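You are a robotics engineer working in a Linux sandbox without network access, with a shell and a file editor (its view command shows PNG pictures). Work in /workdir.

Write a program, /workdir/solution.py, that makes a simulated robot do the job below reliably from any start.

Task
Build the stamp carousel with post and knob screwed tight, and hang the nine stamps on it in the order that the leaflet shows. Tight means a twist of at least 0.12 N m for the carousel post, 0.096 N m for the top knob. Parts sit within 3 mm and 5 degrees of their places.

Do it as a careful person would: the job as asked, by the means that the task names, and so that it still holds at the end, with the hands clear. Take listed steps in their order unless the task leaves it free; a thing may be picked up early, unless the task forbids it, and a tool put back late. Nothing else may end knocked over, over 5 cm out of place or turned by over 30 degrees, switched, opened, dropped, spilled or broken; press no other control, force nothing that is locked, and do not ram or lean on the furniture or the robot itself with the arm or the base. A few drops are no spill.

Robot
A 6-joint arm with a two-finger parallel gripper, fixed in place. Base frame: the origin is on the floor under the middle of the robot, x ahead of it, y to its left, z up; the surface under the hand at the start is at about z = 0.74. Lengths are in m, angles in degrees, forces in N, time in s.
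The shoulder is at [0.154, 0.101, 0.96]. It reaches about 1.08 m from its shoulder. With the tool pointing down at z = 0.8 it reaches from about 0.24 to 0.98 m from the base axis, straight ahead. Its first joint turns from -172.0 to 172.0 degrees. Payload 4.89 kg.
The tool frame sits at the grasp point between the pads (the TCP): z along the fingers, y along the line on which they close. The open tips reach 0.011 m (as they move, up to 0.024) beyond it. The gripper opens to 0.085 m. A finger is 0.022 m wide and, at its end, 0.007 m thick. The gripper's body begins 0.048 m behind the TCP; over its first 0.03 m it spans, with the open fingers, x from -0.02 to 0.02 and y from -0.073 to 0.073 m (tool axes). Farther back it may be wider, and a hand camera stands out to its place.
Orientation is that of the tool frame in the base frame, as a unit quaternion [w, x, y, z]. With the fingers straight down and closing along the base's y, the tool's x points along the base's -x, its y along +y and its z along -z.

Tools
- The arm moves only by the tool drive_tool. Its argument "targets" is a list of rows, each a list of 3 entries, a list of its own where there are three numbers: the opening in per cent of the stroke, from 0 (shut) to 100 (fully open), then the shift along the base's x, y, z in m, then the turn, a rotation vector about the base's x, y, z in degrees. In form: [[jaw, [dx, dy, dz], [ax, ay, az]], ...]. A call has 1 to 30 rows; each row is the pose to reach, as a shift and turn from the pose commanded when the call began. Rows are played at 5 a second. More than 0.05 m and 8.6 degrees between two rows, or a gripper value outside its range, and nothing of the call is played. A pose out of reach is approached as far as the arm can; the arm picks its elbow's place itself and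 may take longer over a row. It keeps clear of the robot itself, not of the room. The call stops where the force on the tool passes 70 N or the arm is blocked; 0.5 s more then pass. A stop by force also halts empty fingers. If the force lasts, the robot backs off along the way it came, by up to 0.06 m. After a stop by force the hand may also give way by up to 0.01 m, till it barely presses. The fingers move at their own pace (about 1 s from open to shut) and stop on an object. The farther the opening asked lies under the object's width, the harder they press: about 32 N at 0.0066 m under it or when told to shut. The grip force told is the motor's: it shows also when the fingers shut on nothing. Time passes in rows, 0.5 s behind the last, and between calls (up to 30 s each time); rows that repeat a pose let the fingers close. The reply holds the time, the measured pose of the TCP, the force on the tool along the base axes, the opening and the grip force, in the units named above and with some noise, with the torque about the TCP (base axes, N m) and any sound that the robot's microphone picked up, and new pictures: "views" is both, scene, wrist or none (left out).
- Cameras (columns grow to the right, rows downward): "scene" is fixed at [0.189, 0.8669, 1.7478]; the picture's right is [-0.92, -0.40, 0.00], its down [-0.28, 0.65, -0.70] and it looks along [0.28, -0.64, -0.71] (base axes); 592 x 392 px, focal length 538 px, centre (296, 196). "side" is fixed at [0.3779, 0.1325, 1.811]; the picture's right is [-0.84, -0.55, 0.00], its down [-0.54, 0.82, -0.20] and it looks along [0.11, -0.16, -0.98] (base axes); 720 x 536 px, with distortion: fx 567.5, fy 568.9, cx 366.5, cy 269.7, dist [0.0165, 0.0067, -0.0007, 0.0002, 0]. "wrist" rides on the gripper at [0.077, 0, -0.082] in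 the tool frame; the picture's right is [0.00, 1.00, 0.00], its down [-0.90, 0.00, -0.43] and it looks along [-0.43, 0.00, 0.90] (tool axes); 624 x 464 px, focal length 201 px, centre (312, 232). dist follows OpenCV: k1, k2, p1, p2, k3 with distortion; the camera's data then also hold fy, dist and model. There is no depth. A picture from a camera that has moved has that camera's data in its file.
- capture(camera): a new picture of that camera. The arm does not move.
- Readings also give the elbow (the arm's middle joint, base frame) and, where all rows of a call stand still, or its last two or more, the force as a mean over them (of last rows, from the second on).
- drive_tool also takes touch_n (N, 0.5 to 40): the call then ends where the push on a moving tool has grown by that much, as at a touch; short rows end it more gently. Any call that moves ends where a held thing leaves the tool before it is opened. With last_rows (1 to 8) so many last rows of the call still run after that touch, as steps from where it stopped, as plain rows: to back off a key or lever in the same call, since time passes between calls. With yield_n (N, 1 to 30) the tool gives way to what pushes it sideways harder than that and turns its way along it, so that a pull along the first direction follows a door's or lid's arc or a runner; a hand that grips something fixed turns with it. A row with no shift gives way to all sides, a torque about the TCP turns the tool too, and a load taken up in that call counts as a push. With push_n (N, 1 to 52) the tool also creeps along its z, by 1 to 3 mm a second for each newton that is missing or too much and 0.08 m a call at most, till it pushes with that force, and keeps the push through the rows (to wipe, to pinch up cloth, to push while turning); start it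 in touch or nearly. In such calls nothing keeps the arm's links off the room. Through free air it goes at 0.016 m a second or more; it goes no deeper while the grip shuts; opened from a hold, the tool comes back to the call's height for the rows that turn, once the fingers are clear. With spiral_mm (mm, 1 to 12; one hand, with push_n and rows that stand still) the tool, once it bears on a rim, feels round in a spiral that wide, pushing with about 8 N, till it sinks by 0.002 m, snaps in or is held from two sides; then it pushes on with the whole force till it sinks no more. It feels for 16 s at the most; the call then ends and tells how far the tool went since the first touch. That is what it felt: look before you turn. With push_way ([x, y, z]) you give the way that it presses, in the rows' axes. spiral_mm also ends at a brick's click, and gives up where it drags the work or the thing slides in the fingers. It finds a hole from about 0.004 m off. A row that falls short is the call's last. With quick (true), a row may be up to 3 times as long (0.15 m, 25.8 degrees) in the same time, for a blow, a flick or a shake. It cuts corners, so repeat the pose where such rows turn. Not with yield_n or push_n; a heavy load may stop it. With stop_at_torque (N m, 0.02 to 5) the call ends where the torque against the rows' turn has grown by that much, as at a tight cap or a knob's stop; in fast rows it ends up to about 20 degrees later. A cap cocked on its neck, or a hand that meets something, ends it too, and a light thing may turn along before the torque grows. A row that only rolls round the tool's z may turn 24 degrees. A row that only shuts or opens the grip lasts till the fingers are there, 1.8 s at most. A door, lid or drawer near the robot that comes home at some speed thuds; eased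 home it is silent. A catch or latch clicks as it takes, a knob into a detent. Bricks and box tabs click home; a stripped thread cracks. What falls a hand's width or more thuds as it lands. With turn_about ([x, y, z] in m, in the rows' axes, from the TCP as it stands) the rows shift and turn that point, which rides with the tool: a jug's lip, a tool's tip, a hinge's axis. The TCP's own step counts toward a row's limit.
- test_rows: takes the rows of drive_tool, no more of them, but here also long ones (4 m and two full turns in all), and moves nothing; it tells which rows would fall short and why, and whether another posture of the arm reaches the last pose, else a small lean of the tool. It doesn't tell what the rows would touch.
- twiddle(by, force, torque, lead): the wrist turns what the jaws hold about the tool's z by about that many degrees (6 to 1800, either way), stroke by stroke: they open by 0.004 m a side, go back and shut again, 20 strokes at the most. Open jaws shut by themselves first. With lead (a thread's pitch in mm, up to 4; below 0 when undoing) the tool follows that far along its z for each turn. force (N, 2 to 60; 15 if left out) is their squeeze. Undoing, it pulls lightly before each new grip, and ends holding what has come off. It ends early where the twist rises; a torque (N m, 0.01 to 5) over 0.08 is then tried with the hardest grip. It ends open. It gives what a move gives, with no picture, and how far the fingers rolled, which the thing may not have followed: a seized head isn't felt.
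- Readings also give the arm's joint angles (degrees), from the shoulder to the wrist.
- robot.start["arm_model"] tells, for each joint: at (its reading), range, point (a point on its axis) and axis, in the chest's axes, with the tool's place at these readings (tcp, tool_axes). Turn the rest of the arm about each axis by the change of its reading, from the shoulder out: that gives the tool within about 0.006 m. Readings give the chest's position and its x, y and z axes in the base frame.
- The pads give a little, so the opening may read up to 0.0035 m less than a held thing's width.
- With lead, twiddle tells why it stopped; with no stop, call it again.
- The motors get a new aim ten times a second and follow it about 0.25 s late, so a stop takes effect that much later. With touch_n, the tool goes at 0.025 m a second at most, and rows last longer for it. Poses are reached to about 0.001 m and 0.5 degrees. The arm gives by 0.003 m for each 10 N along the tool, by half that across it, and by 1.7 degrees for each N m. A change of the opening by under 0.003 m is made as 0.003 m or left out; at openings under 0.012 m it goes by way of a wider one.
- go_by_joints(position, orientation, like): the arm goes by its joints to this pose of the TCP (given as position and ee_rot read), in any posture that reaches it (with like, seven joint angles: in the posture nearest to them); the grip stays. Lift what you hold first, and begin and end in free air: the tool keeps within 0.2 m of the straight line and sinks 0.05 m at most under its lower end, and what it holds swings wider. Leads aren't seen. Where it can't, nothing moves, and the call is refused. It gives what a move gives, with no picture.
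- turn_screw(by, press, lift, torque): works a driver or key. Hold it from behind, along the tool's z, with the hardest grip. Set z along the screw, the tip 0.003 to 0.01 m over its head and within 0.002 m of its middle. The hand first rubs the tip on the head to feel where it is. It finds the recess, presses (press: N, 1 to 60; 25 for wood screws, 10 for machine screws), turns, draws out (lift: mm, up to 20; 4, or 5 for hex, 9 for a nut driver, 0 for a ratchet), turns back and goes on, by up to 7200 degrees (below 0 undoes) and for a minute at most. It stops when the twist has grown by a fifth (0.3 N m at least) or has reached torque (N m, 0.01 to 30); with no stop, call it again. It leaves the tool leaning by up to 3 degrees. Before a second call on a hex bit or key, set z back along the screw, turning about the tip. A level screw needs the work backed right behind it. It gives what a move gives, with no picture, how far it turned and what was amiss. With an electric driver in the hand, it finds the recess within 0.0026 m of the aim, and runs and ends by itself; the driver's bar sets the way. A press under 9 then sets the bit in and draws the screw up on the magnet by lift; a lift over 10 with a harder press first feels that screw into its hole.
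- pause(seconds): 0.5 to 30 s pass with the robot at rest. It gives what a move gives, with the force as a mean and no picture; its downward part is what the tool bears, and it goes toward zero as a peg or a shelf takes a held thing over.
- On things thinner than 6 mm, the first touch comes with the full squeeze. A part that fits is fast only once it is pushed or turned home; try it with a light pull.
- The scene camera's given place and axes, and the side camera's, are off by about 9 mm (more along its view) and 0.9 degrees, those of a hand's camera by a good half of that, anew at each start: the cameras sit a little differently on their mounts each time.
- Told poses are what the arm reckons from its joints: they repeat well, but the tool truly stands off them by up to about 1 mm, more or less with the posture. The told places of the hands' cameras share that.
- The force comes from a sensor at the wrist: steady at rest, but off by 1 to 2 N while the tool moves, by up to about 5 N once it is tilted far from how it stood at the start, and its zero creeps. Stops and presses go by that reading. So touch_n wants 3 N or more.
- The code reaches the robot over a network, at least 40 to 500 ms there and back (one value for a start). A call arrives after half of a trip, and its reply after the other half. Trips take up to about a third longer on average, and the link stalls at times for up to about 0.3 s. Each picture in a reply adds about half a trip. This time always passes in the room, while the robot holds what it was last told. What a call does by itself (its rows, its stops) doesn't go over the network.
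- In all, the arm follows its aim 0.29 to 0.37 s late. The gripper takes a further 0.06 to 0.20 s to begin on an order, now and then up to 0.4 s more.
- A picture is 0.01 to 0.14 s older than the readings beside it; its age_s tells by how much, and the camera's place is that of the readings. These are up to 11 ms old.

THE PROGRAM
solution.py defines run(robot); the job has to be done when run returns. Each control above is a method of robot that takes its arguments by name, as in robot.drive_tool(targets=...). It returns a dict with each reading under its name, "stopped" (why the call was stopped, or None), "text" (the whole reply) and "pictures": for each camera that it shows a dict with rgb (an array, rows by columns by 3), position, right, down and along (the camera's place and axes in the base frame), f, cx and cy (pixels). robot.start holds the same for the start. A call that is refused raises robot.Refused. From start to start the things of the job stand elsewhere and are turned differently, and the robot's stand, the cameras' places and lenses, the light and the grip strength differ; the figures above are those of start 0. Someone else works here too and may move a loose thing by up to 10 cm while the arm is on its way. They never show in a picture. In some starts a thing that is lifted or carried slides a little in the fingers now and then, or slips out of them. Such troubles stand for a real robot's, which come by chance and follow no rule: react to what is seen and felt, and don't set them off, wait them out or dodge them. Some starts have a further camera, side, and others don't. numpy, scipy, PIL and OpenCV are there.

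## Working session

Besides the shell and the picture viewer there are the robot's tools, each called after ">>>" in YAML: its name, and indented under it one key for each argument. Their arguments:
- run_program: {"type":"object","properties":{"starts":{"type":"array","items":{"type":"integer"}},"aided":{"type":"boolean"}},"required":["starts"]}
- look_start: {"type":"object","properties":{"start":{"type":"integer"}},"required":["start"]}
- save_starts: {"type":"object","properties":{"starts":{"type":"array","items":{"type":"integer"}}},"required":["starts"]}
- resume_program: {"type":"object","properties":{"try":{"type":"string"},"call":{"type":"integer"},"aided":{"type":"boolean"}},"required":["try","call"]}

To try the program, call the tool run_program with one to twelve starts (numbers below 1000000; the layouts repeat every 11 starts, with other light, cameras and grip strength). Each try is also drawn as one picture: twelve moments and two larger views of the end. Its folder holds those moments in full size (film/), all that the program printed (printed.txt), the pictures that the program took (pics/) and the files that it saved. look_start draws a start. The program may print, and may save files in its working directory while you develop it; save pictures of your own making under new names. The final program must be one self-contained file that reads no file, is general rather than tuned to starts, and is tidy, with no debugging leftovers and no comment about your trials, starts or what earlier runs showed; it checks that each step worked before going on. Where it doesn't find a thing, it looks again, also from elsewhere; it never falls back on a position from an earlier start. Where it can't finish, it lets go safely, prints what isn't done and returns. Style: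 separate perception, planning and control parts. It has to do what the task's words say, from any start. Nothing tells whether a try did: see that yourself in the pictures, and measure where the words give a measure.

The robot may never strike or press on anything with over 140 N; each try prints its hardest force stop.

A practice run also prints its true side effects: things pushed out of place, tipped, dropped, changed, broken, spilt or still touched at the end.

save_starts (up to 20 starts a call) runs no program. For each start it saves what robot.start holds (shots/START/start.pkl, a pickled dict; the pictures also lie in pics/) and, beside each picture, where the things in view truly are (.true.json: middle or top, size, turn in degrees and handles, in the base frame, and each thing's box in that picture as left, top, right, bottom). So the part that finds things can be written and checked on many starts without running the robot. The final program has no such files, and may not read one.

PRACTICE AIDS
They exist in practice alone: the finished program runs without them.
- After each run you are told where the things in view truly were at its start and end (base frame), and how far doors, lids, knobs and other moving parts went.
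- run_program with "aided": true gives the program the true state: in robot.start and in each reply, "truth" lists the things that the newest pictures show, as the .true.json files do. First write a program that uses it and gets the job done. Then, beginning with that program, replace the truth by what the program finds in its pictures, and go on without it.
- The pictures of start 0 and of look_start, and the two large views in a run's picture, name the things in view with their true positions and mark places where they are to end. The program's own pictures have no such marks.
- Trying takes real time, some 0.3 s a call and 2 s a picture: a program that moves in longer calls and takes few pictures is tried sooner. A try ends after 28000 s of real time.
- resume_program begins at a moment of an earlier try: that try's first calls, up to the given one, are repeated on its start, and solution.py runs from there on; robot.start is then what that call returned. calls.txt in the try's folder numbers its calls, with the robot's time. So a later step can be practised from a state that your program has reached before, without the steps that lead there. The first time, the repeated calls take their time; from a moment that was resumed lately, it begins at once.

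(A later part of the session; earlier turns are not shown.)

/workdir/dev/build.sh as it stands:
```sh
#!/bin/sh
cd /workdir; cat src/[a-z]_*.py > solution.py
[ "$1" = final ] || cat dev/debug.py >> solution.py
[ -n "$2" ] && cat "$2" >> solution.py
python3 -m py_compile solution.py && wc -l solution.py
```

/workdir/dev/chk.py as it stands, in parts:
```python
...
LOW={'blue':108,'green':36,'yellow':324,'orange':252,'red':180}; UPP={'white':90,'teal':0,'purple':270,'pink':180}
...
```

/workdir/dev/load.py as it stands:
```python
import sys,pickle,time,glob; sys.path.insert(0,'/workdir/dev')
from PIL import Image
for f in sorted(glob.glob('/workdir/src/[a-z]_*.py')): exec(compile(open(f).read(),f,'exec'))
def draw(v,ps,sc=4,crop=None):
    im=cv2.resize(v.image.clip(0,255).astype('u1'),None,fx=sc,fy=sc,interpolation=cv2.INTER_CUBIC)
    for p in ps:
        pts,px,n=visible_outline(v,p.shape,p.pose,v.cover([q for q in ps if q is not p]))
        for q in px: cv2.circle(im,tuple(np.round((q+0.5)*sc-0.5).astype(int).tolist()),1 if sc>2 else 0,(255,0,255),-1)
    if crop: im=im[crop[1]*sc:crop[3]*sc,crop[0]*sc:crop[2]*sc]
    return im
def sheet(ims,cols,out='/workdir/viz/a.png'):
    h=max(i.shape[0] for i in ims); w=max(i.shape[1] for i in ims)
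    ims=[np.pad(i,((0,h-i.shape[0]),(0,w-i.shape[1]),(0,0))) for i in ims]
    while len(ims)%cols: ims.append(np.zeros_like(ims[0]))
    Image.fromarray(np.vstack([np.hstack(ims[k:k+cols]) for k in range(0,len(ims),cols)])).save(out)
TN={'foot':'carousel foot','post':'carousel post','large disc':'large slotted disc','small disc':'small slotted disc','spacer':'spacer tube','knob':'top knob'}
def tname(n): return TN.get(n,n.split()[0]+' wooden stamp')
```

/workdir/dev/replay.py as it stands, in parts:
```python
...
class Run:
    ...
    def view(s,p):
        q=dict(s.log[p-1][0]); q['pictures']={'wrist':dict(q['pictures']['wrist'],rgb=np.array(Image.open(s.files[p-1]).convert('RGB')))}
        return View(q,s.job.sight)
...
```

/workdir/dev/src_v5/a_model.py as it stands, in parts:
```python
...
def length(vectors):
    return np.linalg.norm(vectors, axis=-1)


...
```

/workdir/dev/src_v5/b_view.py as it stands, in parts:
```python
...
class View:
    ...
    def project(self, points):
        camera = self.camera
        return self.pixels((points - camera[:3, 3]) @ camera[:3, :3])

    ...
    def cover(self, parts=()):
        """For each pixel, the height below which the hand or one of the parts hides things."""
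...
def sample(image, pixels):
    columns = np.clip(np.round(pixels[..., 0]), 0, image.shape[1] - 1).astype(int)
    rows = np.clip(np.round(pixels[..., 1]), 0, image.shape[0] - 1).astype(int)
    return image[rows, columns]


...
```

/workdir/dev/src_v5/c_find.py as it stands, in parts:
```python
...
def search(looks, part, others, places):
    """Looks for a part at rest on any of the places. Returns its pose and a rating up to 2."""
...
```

```bash
cd /workdir; cat dev/chk.py; python3 dev/chk.py 030; grep -h "threaded\|give_way" runs/030*/log.txt | cut -c1-100 | head -50; grep -c "chest axes" runs/030*/log.txt; grep -A26 "== knob" runs/030_start84/log.txt | grep -v "measure\|turn "| cut -c1-200 | head -60
```

```text
import sys,glob,pickle,numpy as np,re
LOW={'blue':108,'green':36,'yellow':324,'orange':252,'red':180}; UPP={'white':90,'teal':0,'purple':270,'pink':180}
for d in sorted(glob.glob(f'/workdir/runs/{sys.argv[1]}_start*'),key=lambda d:int(d.split('start')[-1])):
    if not glob.glob(d+'/log.pkl'): print(d,'no log'); continue
    log,*_=pickle.load(open(d+'/log.pkl','rb')); T={}
    for q,*_ in log: T.update({x['name']:x for x in q.get('truth',[])})
    txt=open(d+'/log.txt').read()
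    rec=[re.sub(r'.*Trouble: ','',l)[:50] for l in txt.split('\n') if 'RECOVER' in l]
    s=''
    if T:
        f=np.array(T['carousel foot']['centre'])*[1,1,0]; e={}
        for n,z in (('carousel post',.857),('large slotted disc',.838),('spacer tube',.883),('small slotted disc',.928),('top knob',.952)): e[n]=np.linalg.norm(T[n]['centre']-f-[0,0,z])
        for D,r,z in ((LOW,.07,.819),(UPP,.046,.909)):
            for c,a in D.items(): e[c]=np.linalg.norm(T[c+' wooden stamp']['centre']-f-[r*np.cos(np.radians(a)),r*np.sin(np.radians(a)),z])
        w=max(e,key=e.get); s=f"worst {w} {e[w]*1e3:.1f} foot {T['carousel foot']['yaw']} discs {T['large slotted disc']['yaw']} {T['small slotted disc']['yaw']}"
    print(d.split('/')[-1],'t %.0f'%log[-1][0]['t'],s,'trueup',txt.count('== large disc')+txt.count('== small disc')-2,rec)
030_start82 t 1226 worst orange 2.4 foot -91.0 discs 124.0 90.0 trueup 0 ["the fingers did not close on it ['mount_knob', 'sc"]
030_start83 t 1260 worst pink 2.2 foot -91.0 discs -19.0 -92.0 trueup 1 []
030_start84 t 1581 worst teal 1.4 foot -90.0 discs -18.0 -1.0 trueup 1 ["the fingers did not close on it ['mount_knob', 'sc", "there is no room to take it ['mount_knob', 'screw_"]
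030_start85 t 1382 worst orange 2.4 foot -91.0 discs -91.0 -90.0 trueup 0 []
030_start86 t 1296 worst white 2.2 foot -91.0 discs -90.0 -1.0 trueup 0 []
030_start87 t 1230 worst red 3.0 foot -91.0 discs -92.0 0.0 trueup 1 []
030_start88 t 1417 worst red 1.4 foot -91.0 discs -18.0 -90.0 trueup 0 ["it slipped out of the fingers ['hang', 'travel', '"]
030_start89 t 1174 worst red 2.0 foot -91.0 discs -91.0 -91.0 trueup 1 ["it slipped out of the fingers ['mount_large_disc',"]
030_start90 t 1190 worst teal 2.0 foot -91.0 discs -90.0 -91.0 trueup 0 []
030_start91 t 1180 worst pink 2.2 foot -91.0 discs -163.0 0.0 trueup 1 ["it slipped out of the fingers ['mount_post', 'scre", "the fingers did not close on it ['mount_small_disc"]
030_start92 t 1213 worst purple 2.2 foot -90.0 discs 54.0 -91.0 trueup 0 []
  88.5 c32 p11   give_way [-0.3 -0.3  1.1]
  96.6 c34 p11  threaded [0.1, -1.0, -4.3] [ 0.3  0.6 -0.9]
 826.4 c311 p61   give_way [-0.3  0.2  0.3]
 834.4 c313 p61  threaded [0.8, -0.6, -0.6] [ 0.1  0.9 -0.5]
  98.9 c30 p11   give_way [ 0.5 -0.1  1.2]
 107.8 c32 p11  threaded [0.8, 0.5, -3.4] [ 0.1  0.2 -0.1]
 773.5 c250 p48   give_way [ 0.2 -0.1  1. ]
 782.2 c252 p48  threaded [-0.4, 0.3, -0.8] [ 0.4 -0.5  0.1]
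  93.7 c34 p12   give_way [-1.1 -0.5  1.5]
 100.8 c36 p12  threaded [-0.2, 0.9, -3.8] [-1.7  2.7 -0.1]
 838.1 c308 p57   give_way [-0.7  0.1 -0.3]
1082.3 c393 p82   give_way [-0.4  0.   0.5]
1090.6 c395 p82  threaded [-0.5, 0.3, -0.6] [-0.7  1.4 -0.6]
 166.9 c49 p18   give_way [-0.2  0.9  1.9]
 175.5 c51 p18  threaded [1.0, -0.2, -3.7] [1.2 0.2 0.5]
 720.2 c229 p47   give_way [ 2.9  1.5 -0.3]
 808.1 c262 p55   give_way [0.3 0.7 1. ]
 816.8 c264 p55  threaded [0.8, 0.4, -0.6] [ 0.2  0.5 -1.4]
 118.2 c39 p14   give_way [ 0.3 -0.3 -0.4]
 127.0 c41 p14  threaded [-1.0, -0.6, -4.5] [-2.6 -2.9 -1.7]
 420.9 c114 p25   give_way [-0.2  0.   0. ]
 424.1 c116 p26   give_way [-0.1  0.3  0. ]
 836.0 c279 p57   give_way [0.  0.5 0.2]
 844.5 c281 p57  threaded [-0.1, -0.7, -0.6] [-0.7  0.2 -0.7]
  92.6 c32 p12   give_way [ 0.3 -0.5  0.7]
 101.3 c34 p12  threaded [0.5, -0.1, -4.2] [ 0.7  1.3 -0.1]
 797.9 c281 p55   give_way [0.3 0.2 0. ]
 806.1 c283 p55  threaded [-0.3, -0.3, -0.2] [ 1.2 -1.3 -0.2]
  93.3 c29 p12   give_way [ 0.7 -0.3  0.7]
 101.8 c31 p12  threaded [-0.2, -0.1, -3.8] [2.7 4.  0.9]
 857.5 c280 p59   give_way [-0.8  0.2 -1.9]
 977.9 c328 p68   give_way [-0.6  1.   0.3]
 986.5 c330 p68  threaded [0.6, 0.1, -0.4] [1.3 0.  0.1]
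  85.4 c30 p11   give_way [-0.3  0.1  1.8]
  93.7 c32 p11  threaded [-1.2, -0.7, -3.9] [ 0.1 -0.4  0. ]
 777.8 c287 p59   give_way [ 1.1 -0.4  0.8]
 786.1 c289 p59  threaded [0.6, -1.5, -1.9] [ 2.8 -0.5  0.2]
  96.2 c32 p11   give_way [0.1 0.1 1.9]
 104.6 c34 p11  threaded [-0.7, -0.7, -3.2] [-0.6  0.3 -0.4]
 784.2 c263 p51   give_way [0.3 0.3 0.3]
 792.9 c265 p51  threaded [0.2, -0.4, -0.9] [-0.2 -0.4 -0.5]
 148.8 c55 p19   give_way [-0.5  0.   1.1]
 157.1 c57 p19  threaded [0.3, -0.2, -4.1] [-1.  -0.7 -1.1]
 424.5 c136 p30   give_way [-0.5  0.2 -0.1]
 799.9 c296 p62   give_way [0.  0.2 0.2]
 808.1 c298 p62  threaded [0.4, -0.7, -0.3] [0.2 0.1 0.2]
  94.4 c31 p11   give_way [ 1.1  1.2 -2.6]
 101.8 c33 p11  threaded [0.8, -0.4, -2.8] [ 0.7  4.9 -1.1]
 410.7 c122 p25   give_way [-0.5  2.7 -0.1]
 664.1 c226 p44   give_way [ 2.6 -0.4 -1.4]
runs/030_start82/log.txt:0
runs/030_start83/log.txt:0
runs/030_start84/log.txt:0
runs/030_start85/log.txt:0
runs/030_start86/log.txt:1
runs/030_start87/log.txt:0
runs/030_start88/log.txt:0
runs/030_start89/log.txt:1
runs/030_start90/log.txt:1
runs/030_start91/log.txt:0
runs/030_start92/log.txt:0
 885.0 c329 p61 == knob
 890.4 c331 p62  follow knob 1 True 1.72 [0.6776, 0.2065, 0.7585] lean 0.0 ERR [-0.4, -1.5, -0.5] tilt 0 yaw 84.0
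 901.9 c335 p62 RECOVER knob Trouble: the fingers did not close on it ['mount_knob', 'screw_on', 'fetch', 'take']
 926.5 c344 p66  carousel 4 True [0.747, 0.0507, 0.7607] lean 0.0 ERR [-0.0, -1.3, -0.3] tilt 0 yaw -90.0
 933.3 c346 p67  follow knob 5 False 1.14 [0.6587, 0.1135, 0.7585] lean 0.0 ERR [-1.3, -0.5, -0.5] tilt 0 yaw 86.0
 933.3 c346 p67 LOOK_ROUND []
 948.0 c350 p69 == knob
 956.4 c352 p70  follow knob 8 False 1.29 [0.7218, 0.0146, 0.7659] lean 93.4 ERR [61.8, -99.4, 6.9] tilt 0 yaw 86.0
 968.1 c355 p71  follow knob 2 True 1.38 [0.7212, 0.0146, 0.766] lean 93.6 ERR [61.2, -99.4, 7.0] tilt 0 yaw 86.0
 968.1 c355 p71 RECOVER knob Trouble: there is no room to take it ['mount_knob', 'screw_on', 'fetch', 'approach', 'choose', 'restaging']
 992.4 c363 p75  carousel 4 True [0.7468, 0.0505, 0.7607] lean 0.0 ERR [-0.2, -1.5, -0.3] tilt 0 yaw -90.0
 999.2 c365 p76  follow knob 5 False 1.30 [0.6588, 0.1133, 0.7585] lean 0.0 ERR [-1.2, -0.7, -0.5] tilt 0 yaw 86.0
 999.2 c365 p76 LOOK_ROUND []
1013.1 c369 p78 == knob
1021.4 c371 p79  follow knob 8 True 1.31 [0.6588, 0.1133, 0.7585] lean 0.0 ERR [-1.2, -0.7, -0.5] tilt 0 yaw 86.0
1036.1 c373 p79  took knob [0.653, 0.113, 0.783, 0.0, 20.0] ROUGH off [-0.3, -0.3, 0.4] 0.03 [0.4, 0.7, 1.9]
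1036.1 c373 p79  set_down knob None
1046.0 c376 p79    drive_tool knob [0.657, 0.1888, 0.784] [0.5, 0.5, 1.9] 0.03 stopped in row 9: the force on the tool changed by as much a  [] 
1051.2 c379 p80  follow knob 1 True 1.88 [0.6624, 0.1916, 0.7585] lean 0.1 ERR [-0.6, -0.4, -0.5] tilt 0 yaw 116.0
1055.2 c381 p81  follow knob 1 True 1.94 [0.6626, 0.1914, 0.7585] lean 0.1 ERR [-0.4, -0.6, -0.5] tilt 0 yaw 116.0
1066.3 c386 p81  took knob [0.663, 0.191, 0.777, 30.0, -0.0]  off [0.2, 0.2, -0.2] 0.0295 [-0.1, 0.2, 0.3]
1075.8 c389 p82  grip knob 0.78 d [0.1, -0.9, 0.2] th 0.2 w 0.0295 [0.7472, 0.0501, 0.9758] lean 0.1 ERR [-0.8, -0.9, -0.2] tilt 1 yaw 86.0
1082.3 c393 p82    drive_tool knob [0.7469, 0.0517, 0.9766] [0.1, 0.4, 0.4] 0.0295 stopped in row 5: the force on the tool changed by as much a  [] 
1082.3 c393 p82   give_way [-0.4  0.   0.5]
1090.6 c395 p82    drive_tool knob [0.7472, 0.0514, 0.9765] [-0.7, 1.4, -0.6] 0.0295 stopped in row 4: the force on the tool changed by as much a  [] 
1090.6 c395 p82  threaded [-0.5, 0.3, -0.6] [-0.7  1.4 -0.6]
1138.2 c400 p82    twiddle None [0.7473, 0.0514, 0.9687] [0.1, 0.9, -0.1] 0.0439  540.0 [] 
1183.2 c404 p82    twiddle None [0.7465, 0.0511, 0.9692] [0.3, 0.3, -0.3] 0.0439  540.0 [] 
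1228.5 c408 p82    twiddle None [0.7474, 0.0513, 0.9692] [-0.4, 0.4, -0.4] 0.0444  540.0 [] 
1279.2 c411 p82    twiddle None [0.7468, 0.051, 0.9697] [0.2, 0.2, 0.1] 0.0444 the twist at the wrist rose to the torque asked for 466.0 [] 
1306.0 c422 p87  carousel 4 True [0.7467, 0.0504, 0.7607] lean 0.0 ERR [-0.3, -0.6, -0.3] tilt 0 yaw -90.0
1306.0 c422 p87 == large disc
```

```bash
cd /workdir; python3 - <<'EOF'
s=open('dev/chk.py').read()
s=s.replace("""        w=max(e,key=e.get); s=""","""        y=T['carousel foot']['yaw']+90; e2=max(np.linalg.norm(T[c+' wooden stamp']['centre']-f-[r*np.cos(np.radians(a+y)),r*np.sin(np.radians(a+y)),z]) for D,r,z in ((LOW,.07,.819),(UPP,.046,.909)) for c,a in D.items())
        w=max(e,key=e.get); s=f"footframe {e2*1e3:.1f} "+""")
open('dev/chk.py','w').write(s)
EOF
python3 dev/chk.py 030 | cut -c1-100;  python3 dev/chk.py 028 | cut -c1-100; for d in runs/030*; do echo $d $(grep "turn large\|== " $d/log.txt | sed 's/.*turn large disc [0-9] \([-0-9.]*\).*/\1/; s/.*== \(..\).*/[\1]/' | tr '\n' ' '); done; for d in runs/030*; do echo $d $(grep "turn small\|== " $d/log.txt | sed 's/.*turn small disc [0-9] \([-0-9.]*\).*/\1/; s/.*== \(..\).*/[\1]/' | tr '\n' ' ' | sed 's/.*\[sp\]//'); done
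```

```text
030_start82 t 1226 footframe 1.3 worst orange 2.4 foot -91.0 discs 124.0 90.0 trueup 0 ["the fingers
030_start83 t 1260 footframe 1.6 worst pink 2.2 foot -91.0 discs -19.0 -92.0 trueup 1 []
030_start84 t 1581 footframe 1.4 worst teal 1.4 foot -90.0 discs -18.0 -1.0 trueup 1 ["the fingers d
030_start85 t 1382 footframe 1.3 worst orange 2.4 foot -91.0 discs -91.0 -90.0 trueup 0 []
030_start86 t 1296 footframe 1.9 worst white 2.2 foot -91.0 discs -90.0 -1.0 trueup 0 []
030_start87 t 1230 footframe 1.8 worst red 3.0 foot -91.0 discs -92.0 0.0 trueup 1 []
030_start88 t 1417 footframe 1.3 worst red 1.4 foot -91.0 discs -18.0 -90.0 trueup 0 ["it slipped ou
030_start89 t 1174 footframe 1.0 worst red 2.0 foot -91.0 discs -91.0 -91.0 trueup 1 ["it slipped ou
030_start90 t 1190 footframe 2.2 worst teal 2.0 foot -91.0 discs -90.0 -91.0 trueup 0 []
030_start91 t 1180 footframe 2.7 worst pink 2.2 foot -91.0 discs -163.0 0.0 trueup 1 ["it slipped ou
030_start92 t 1213 footframe 2.2 worst purple 2.2 foot -90.0 discs 54.0 -91.0 trueup 0 []
028_start71 t 1430 footframe 6.3 worst red 5.1 foot -91.0 discs -158.0 4.0 trueup 3 []
028_start72 t 1096 footframe 1.5 worst orange 1.5 foot -90.0 discs -90.0 -90.0 trueup 0 []
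028_start73 t 1365 footframe 1.8 worst yellow 1.8 foot -91.0 discs -19.0 1.0 trueup 0 []
028_start74 t 1650 footframe 3.7 worst pink 2.2 foot -92.0 discs -90.0 -89.0 trueup 1 ["the fingers 
028_start75 t 1206 footframe 2.0 worst pink 2.0 foot -90.0 discs -162.0 1.0 trueup 0 []
028_start76 t 1387 footframe 2.5 worst blue 1.4 foot -91.0 discs -161.0 -1.0 trueup 1 []
028_start77 t 1268 footframe 2.0 worst red 1.0 foot -91.0 discs -90.0 -89.0 trueup 0 []
028_start78 t 1262 footframe 1.8 worst orange 1.5 foot -91.0 discs -163.0 -90.0 trueup 1 []
028_start79 t 1256 footframe 1.3 worst blue 2.2 foot -91.0 discs -163.0 -91.0 trueup 0 ["it slipped 
028_start80 t 1248 footframe 1.4 worst red 1.4 foot -90.0 discs -18.0 0.0 trueup 1 ["the fingers did
028_start81 t 1282 footframe 7.2 worst teal 2.0 foot -85.0 discs -90.0 -90.0 trueup 1 []
runs/030_start82 [po] [la] -0.7 [bl] -0.7 [gr] -1.5 [ye] -2.5 [or] -0.3 [re] -1.6 [sp] -1.5 [sm] -1.6 [kn] -1.6 [kn] -1.6 [wh] -1.6 [te] -1.8 [pu] -1.7 [pi] -1.6 -1.6
runs/030_start83 [po] [la] -0.7 [bl] -0.7 [gr] 0.2 [ye] 0.4 [or] -0.5 [re] -0.8 [sp] -0.7 [sm] -0.7 [kn] -0.7 [wh] -1.0 [te] -0.7 [pu] -1.0 [pi] -0.8 -0.8 [sm] -0.8 -0.8
runs/030_start84 [po] [la] -0.6 [bl] -0.2 [gr] -0.0 [ye] -0.2 [or] -0.1 [re] -0.0 [sp] -0.1 [sm] -0.0 [kn] 0.1 [kn] 0.0 [kn] -2.8 [la] -0.2 [wh] 0.2 [te] -0.3 [pu] 0.1 [pi] -0.2 -0.1
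runs/030_start85 [po] [la] -0.5 [bl] -0.0 [gr] 0.2 [ye] -1.0 [or] -1.4 [re] -1.2 [sp] -1.1 [sm] -1.3 [kn] -1.3 [wh] -1.3 [te] -1.5 [pu] -1.1 [pi] -1.3 -1.3
runs/030_start86 [po] [la] -1.2 [bl] -1.2 [gr] -1.2 [ye] -2.5 [or] -1.6 [re] 0.2 [sp] 0.1 [sm] -0.2 [kn] -0.1 [wh] -0.3 [te] -0.2 [pu] -0.3 [pi] -0.2 -0.1
runs/030_start87 [po] [la] -0.3 [bl] 0.1 [gr] -0.2 [ye] -0.5 [or] -1.1 [re] -0.9 [sp] -1.0 [sm] -1.0 [kn] -3.5 [la] -1.9 [wh] -1.9 [te] -2.1 [pu] -1.9 [pi] -1.9 -1.6
runs/030_start88 [po] [la] -0.6 [bl] -0.4 [gr] -0.6 [ye] -1.3 [or] -1.9 [re] -1.9 [re] -0.3 [sp] -0.3 [sm] -0.4 [kn] -0.4 [wh] -0.3 [te] -0.6 [pu] -0.5 [pi] -0.5 -0.5
runs/030_start89 [po] [la] [la] -0.5 [bl] -0.9 [gr] -0.5 [ye] -1.3 [or] -1.6 [re] -0.6 [sp] -0.4 [sm] -0.6 [kn] -0.8 [wh] -0.5 [te] -0.2 [pu] -0.9 [pi] -0.7 -0.8
runs/030_start90 [po] [la] -0.4 [bl] -0.1 [gr] -0.1 [ye] -0.5 [or] -0.5 [re] 0.6 [sp] 0.5 [sm] 0.5 [kn] 0.3 [wh] 0.3 [te] 1.0 [pu] 0.2 [pi] 0.3 0.3
runs/030_start91 [po] [po] [la] -0.6 [bl] -0.1 [gr] -0.2 [ye] -1.6 [or] -1.7 [re] -0.6 [sp] -0.8 [sm] -0.7 [sm] -0.8 [kn] -0.8 [wh] -1.0 [te] -0.9 [pu] -0.9 [pi] -0.7 -0.7
runs/030_start92 [po] [la] -0.7 [bl] -0.7 [gr] -0.6 [ye] -0.9 [or] -1.0 [re] -0.2 [sp] -0.6 [sm] -0.8 [kn] -0.5 [wh] -0.4 [te] -0.1 [pu] -0.7 [pi] -0.7 -0.5
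runs/030_start82 [sm] -0.5 [kn] -0.5 [kn] -0.6 [wh] 0.0 [te] -0.2 [pu] -0.6 [pi] -0.5 -0.5
runs/030_start83 [sm] -0.5 [kn] -0.6 [wh] -1.0 [te] -0.6 [pu] 0.1 [pi] 1.9 2.0 [sm] -2.2 -2.3
runs/030_start84 [sm] 5.3 [kn] 5.3 [kn] 5.3 [kn] 2.5 [la] 6.3 [wh] -0.1 [te] -0.6 [pu] -0.5 [pi] -0.7 -0.8
runs/030_start85 [sm] -0.4 [kn] -0.5 [wh] -0.2 [te] 0.1 [pu] -0.5 [pi] 0.1 -0.2
runs/030_start86 [sm] -1.4 [kn] -1.4 [wh] -1.4 [te] -1.1 [pu] -1.2 [pi] -1.4 -1.4
runs/030_start87 [sm] -0.2 [kn] -3.0 [la] -1.1 [wh] 0.3 [te] -0.6 [pu] -0.3 [pi] 0.2 -0.2
runs/030_start88 [sm] -0.4 [kn] -0.6 [wh] -0.7 [te] -0.5 [pu] -0.8 [pi] -0.3 -0.5
runs/030_start89 [sm] -0.4 [kn] -0.6 [wh] -1.2 [te] -0.4 [pu] -1.1 [pi] -1.1 -1.4
runs/030_start90 [sm] -0.4 [kn] -0.6 [wh] -0.3 [te] -0.8 [pu] -1.4 [pi] -1.0 -1.2
runs/030_start91 [sm] [sm] -0.7 [kn] -0.9 [wh] 0.0 [te] 0.5 [pu] 0.9 [pi] 0.5 0.5
runs/030_start92 [sm] -0.4 [kn] -0.5 [wh] 0.1 [te] -0.9 [pu] -1.5 [pi] -1.1 -0.9
```

```bash
cd /workdir; cat > dev/lf.py <<'EOF'
exec(open('/workdir/dev/replay.py').read())
ims=[]
for s in (82,83,84,87,88,91):
    r=Run(f'030_start{s}'); b=r.bench
    import re
    n=int(re.search(r' p(\d+) calibrate',open(r.dir+'/log.txt').read())[1])
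    v=r.view(n-6)
    im=cv2.rotate(v.image.clip(0,255).astype('u1'),cv2.ROTATE_180)
    im=np.array(Image.open(r.dir+'/film/00_0s.png').convert('RGB')); print(im.shape)
    ims.append(im)
sheet(ims,2)
EOF
python3 dev/lf.py
```

```text
(400, 640, 3)
(400, 640, 3)
(400, 640, 3)
(400, 640, 3)
(400, 640, 3)
(400, 640, 3)
```

View /workdir/viz/a.png

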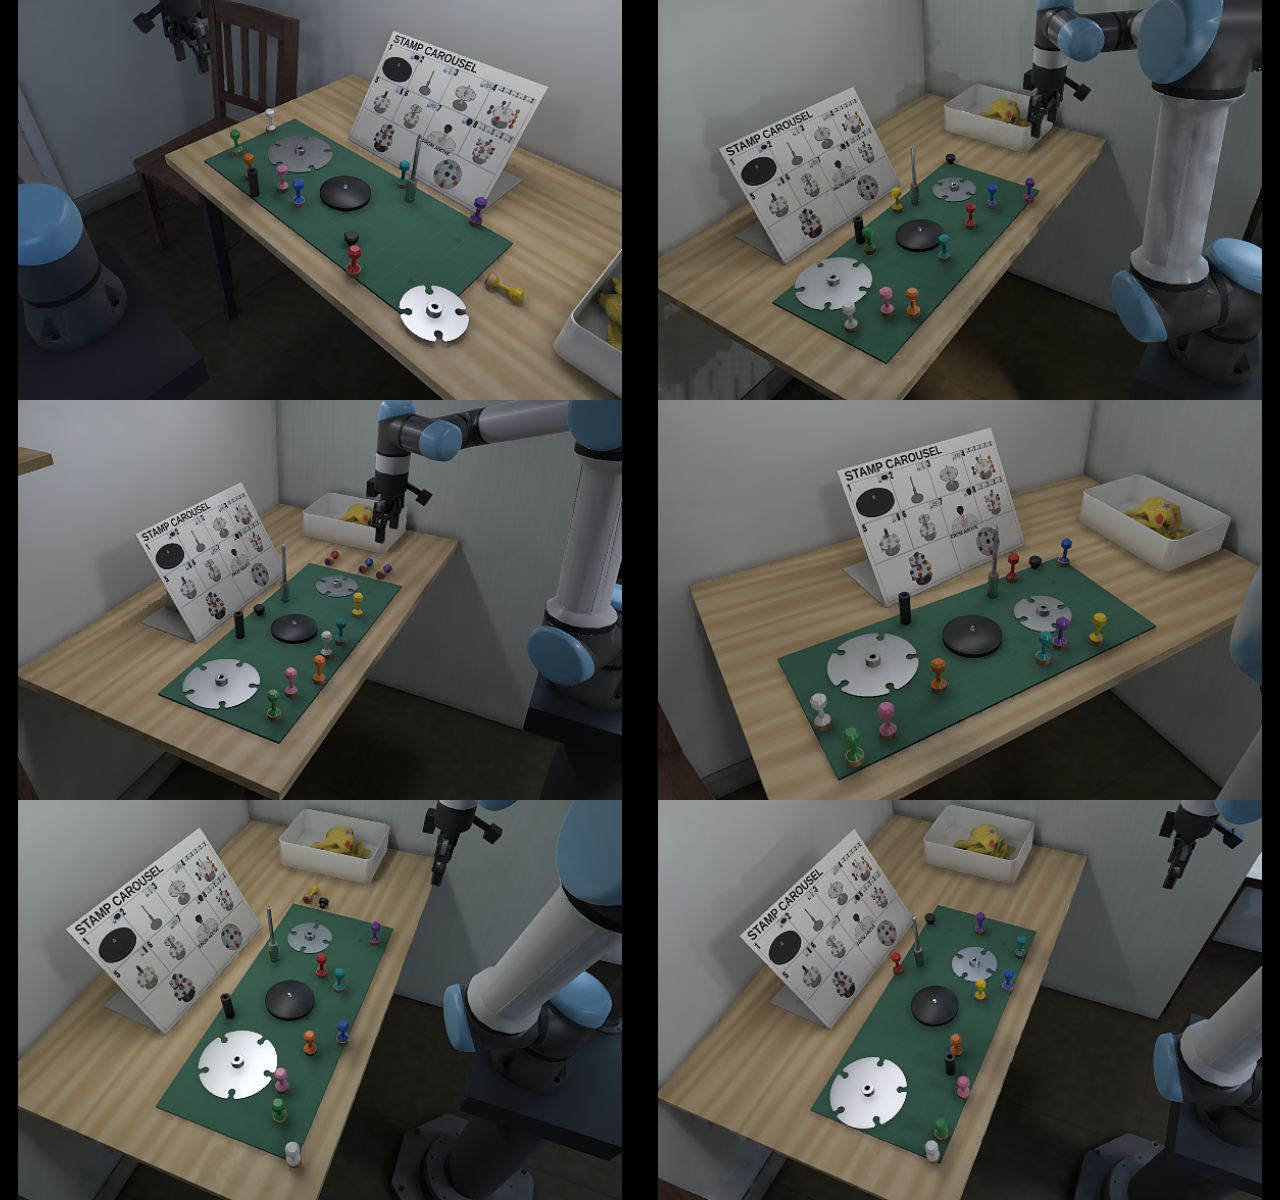

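```bash
cd /workdir; cat > dev/lf.py <<'EOF'
exec(open('/workdir/dev/replay.py').read())
import re
ims=[]
for s in range(82,93):
    r=Run(f'030_start{s}'); b=r.bench
    n=int(re.search(r' p(\d+) calibrate',open(r.dir+'/log.txt').read())[1])
    # rectify onto the leaflet's plane, from the view that is tilted towards it
    best=None
    for p in range(1,n+1):
        v=r.view(p); c=b.centre+np.array([0.21,-0.09,0.05]); px=v.project(c)
        ok=np.all(np.abs(px-v.centre)<v.centre-30) and sample(v.cover(),px)==0
        d=length(v.eye-c)
        if ok and (best is None or d<best[0]): best=(d,v)
    v=best[1]
    u,w=np.meshgrid(np.linspace(0.04,-0.2,360),np.linspace(0.15,-0.01,240))
    pts=b.centre+np.stack([0.17+w*np.sin(np.radians(25)),u,w*np.cos(np.radians(25))],-1)
    px=v.project(pts).astype('f4'); ims.append(cv2.remap(v.image,px[...,0],px[...,1],cv2.INTER_CUBIC).clip(0,255).astype('u1'))
sheet(ims,4)
EOF
python3 dev/lf.py
```

```text
(no output)
```

View /workdir/viz/a.png

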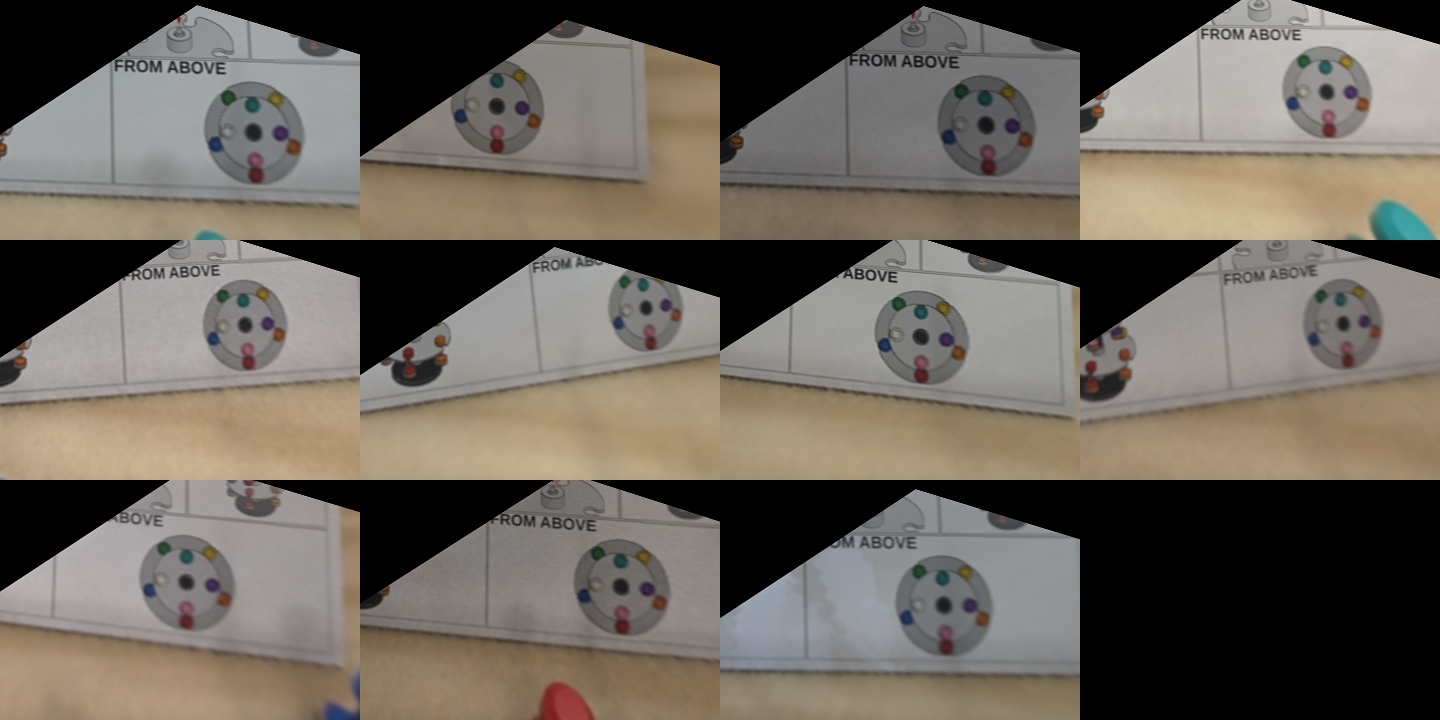

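```bash
cd /workdir && sh dev/build.sh final && wc -l solution.py && awk 'length>120' solution.py | wc -l && python3 -c "import solution; print('ok')" && (python3 -m pyflakes solution.py 2>&1 | head) ; grep -n -i "truth\|debug\|open(\|start [0-9]\|trial" solution.py | head
```

```text
2293 solution.py
2293 solution.py
0
ok
python3.13: No module named pyflakes
518:        def misses(trial):
521:                for (view, _, _, pose), (points, found, normals, _) in zip(arrange(start + trial * spread), matches)])
1827:                    self.reopen(stamp, shift)
1855:    def reopen(self, part, shift):
1918:        self.reopen(load.part, None)
2074:            self.reopen(part, shift)
2101:            self.reopen(part, None)
```

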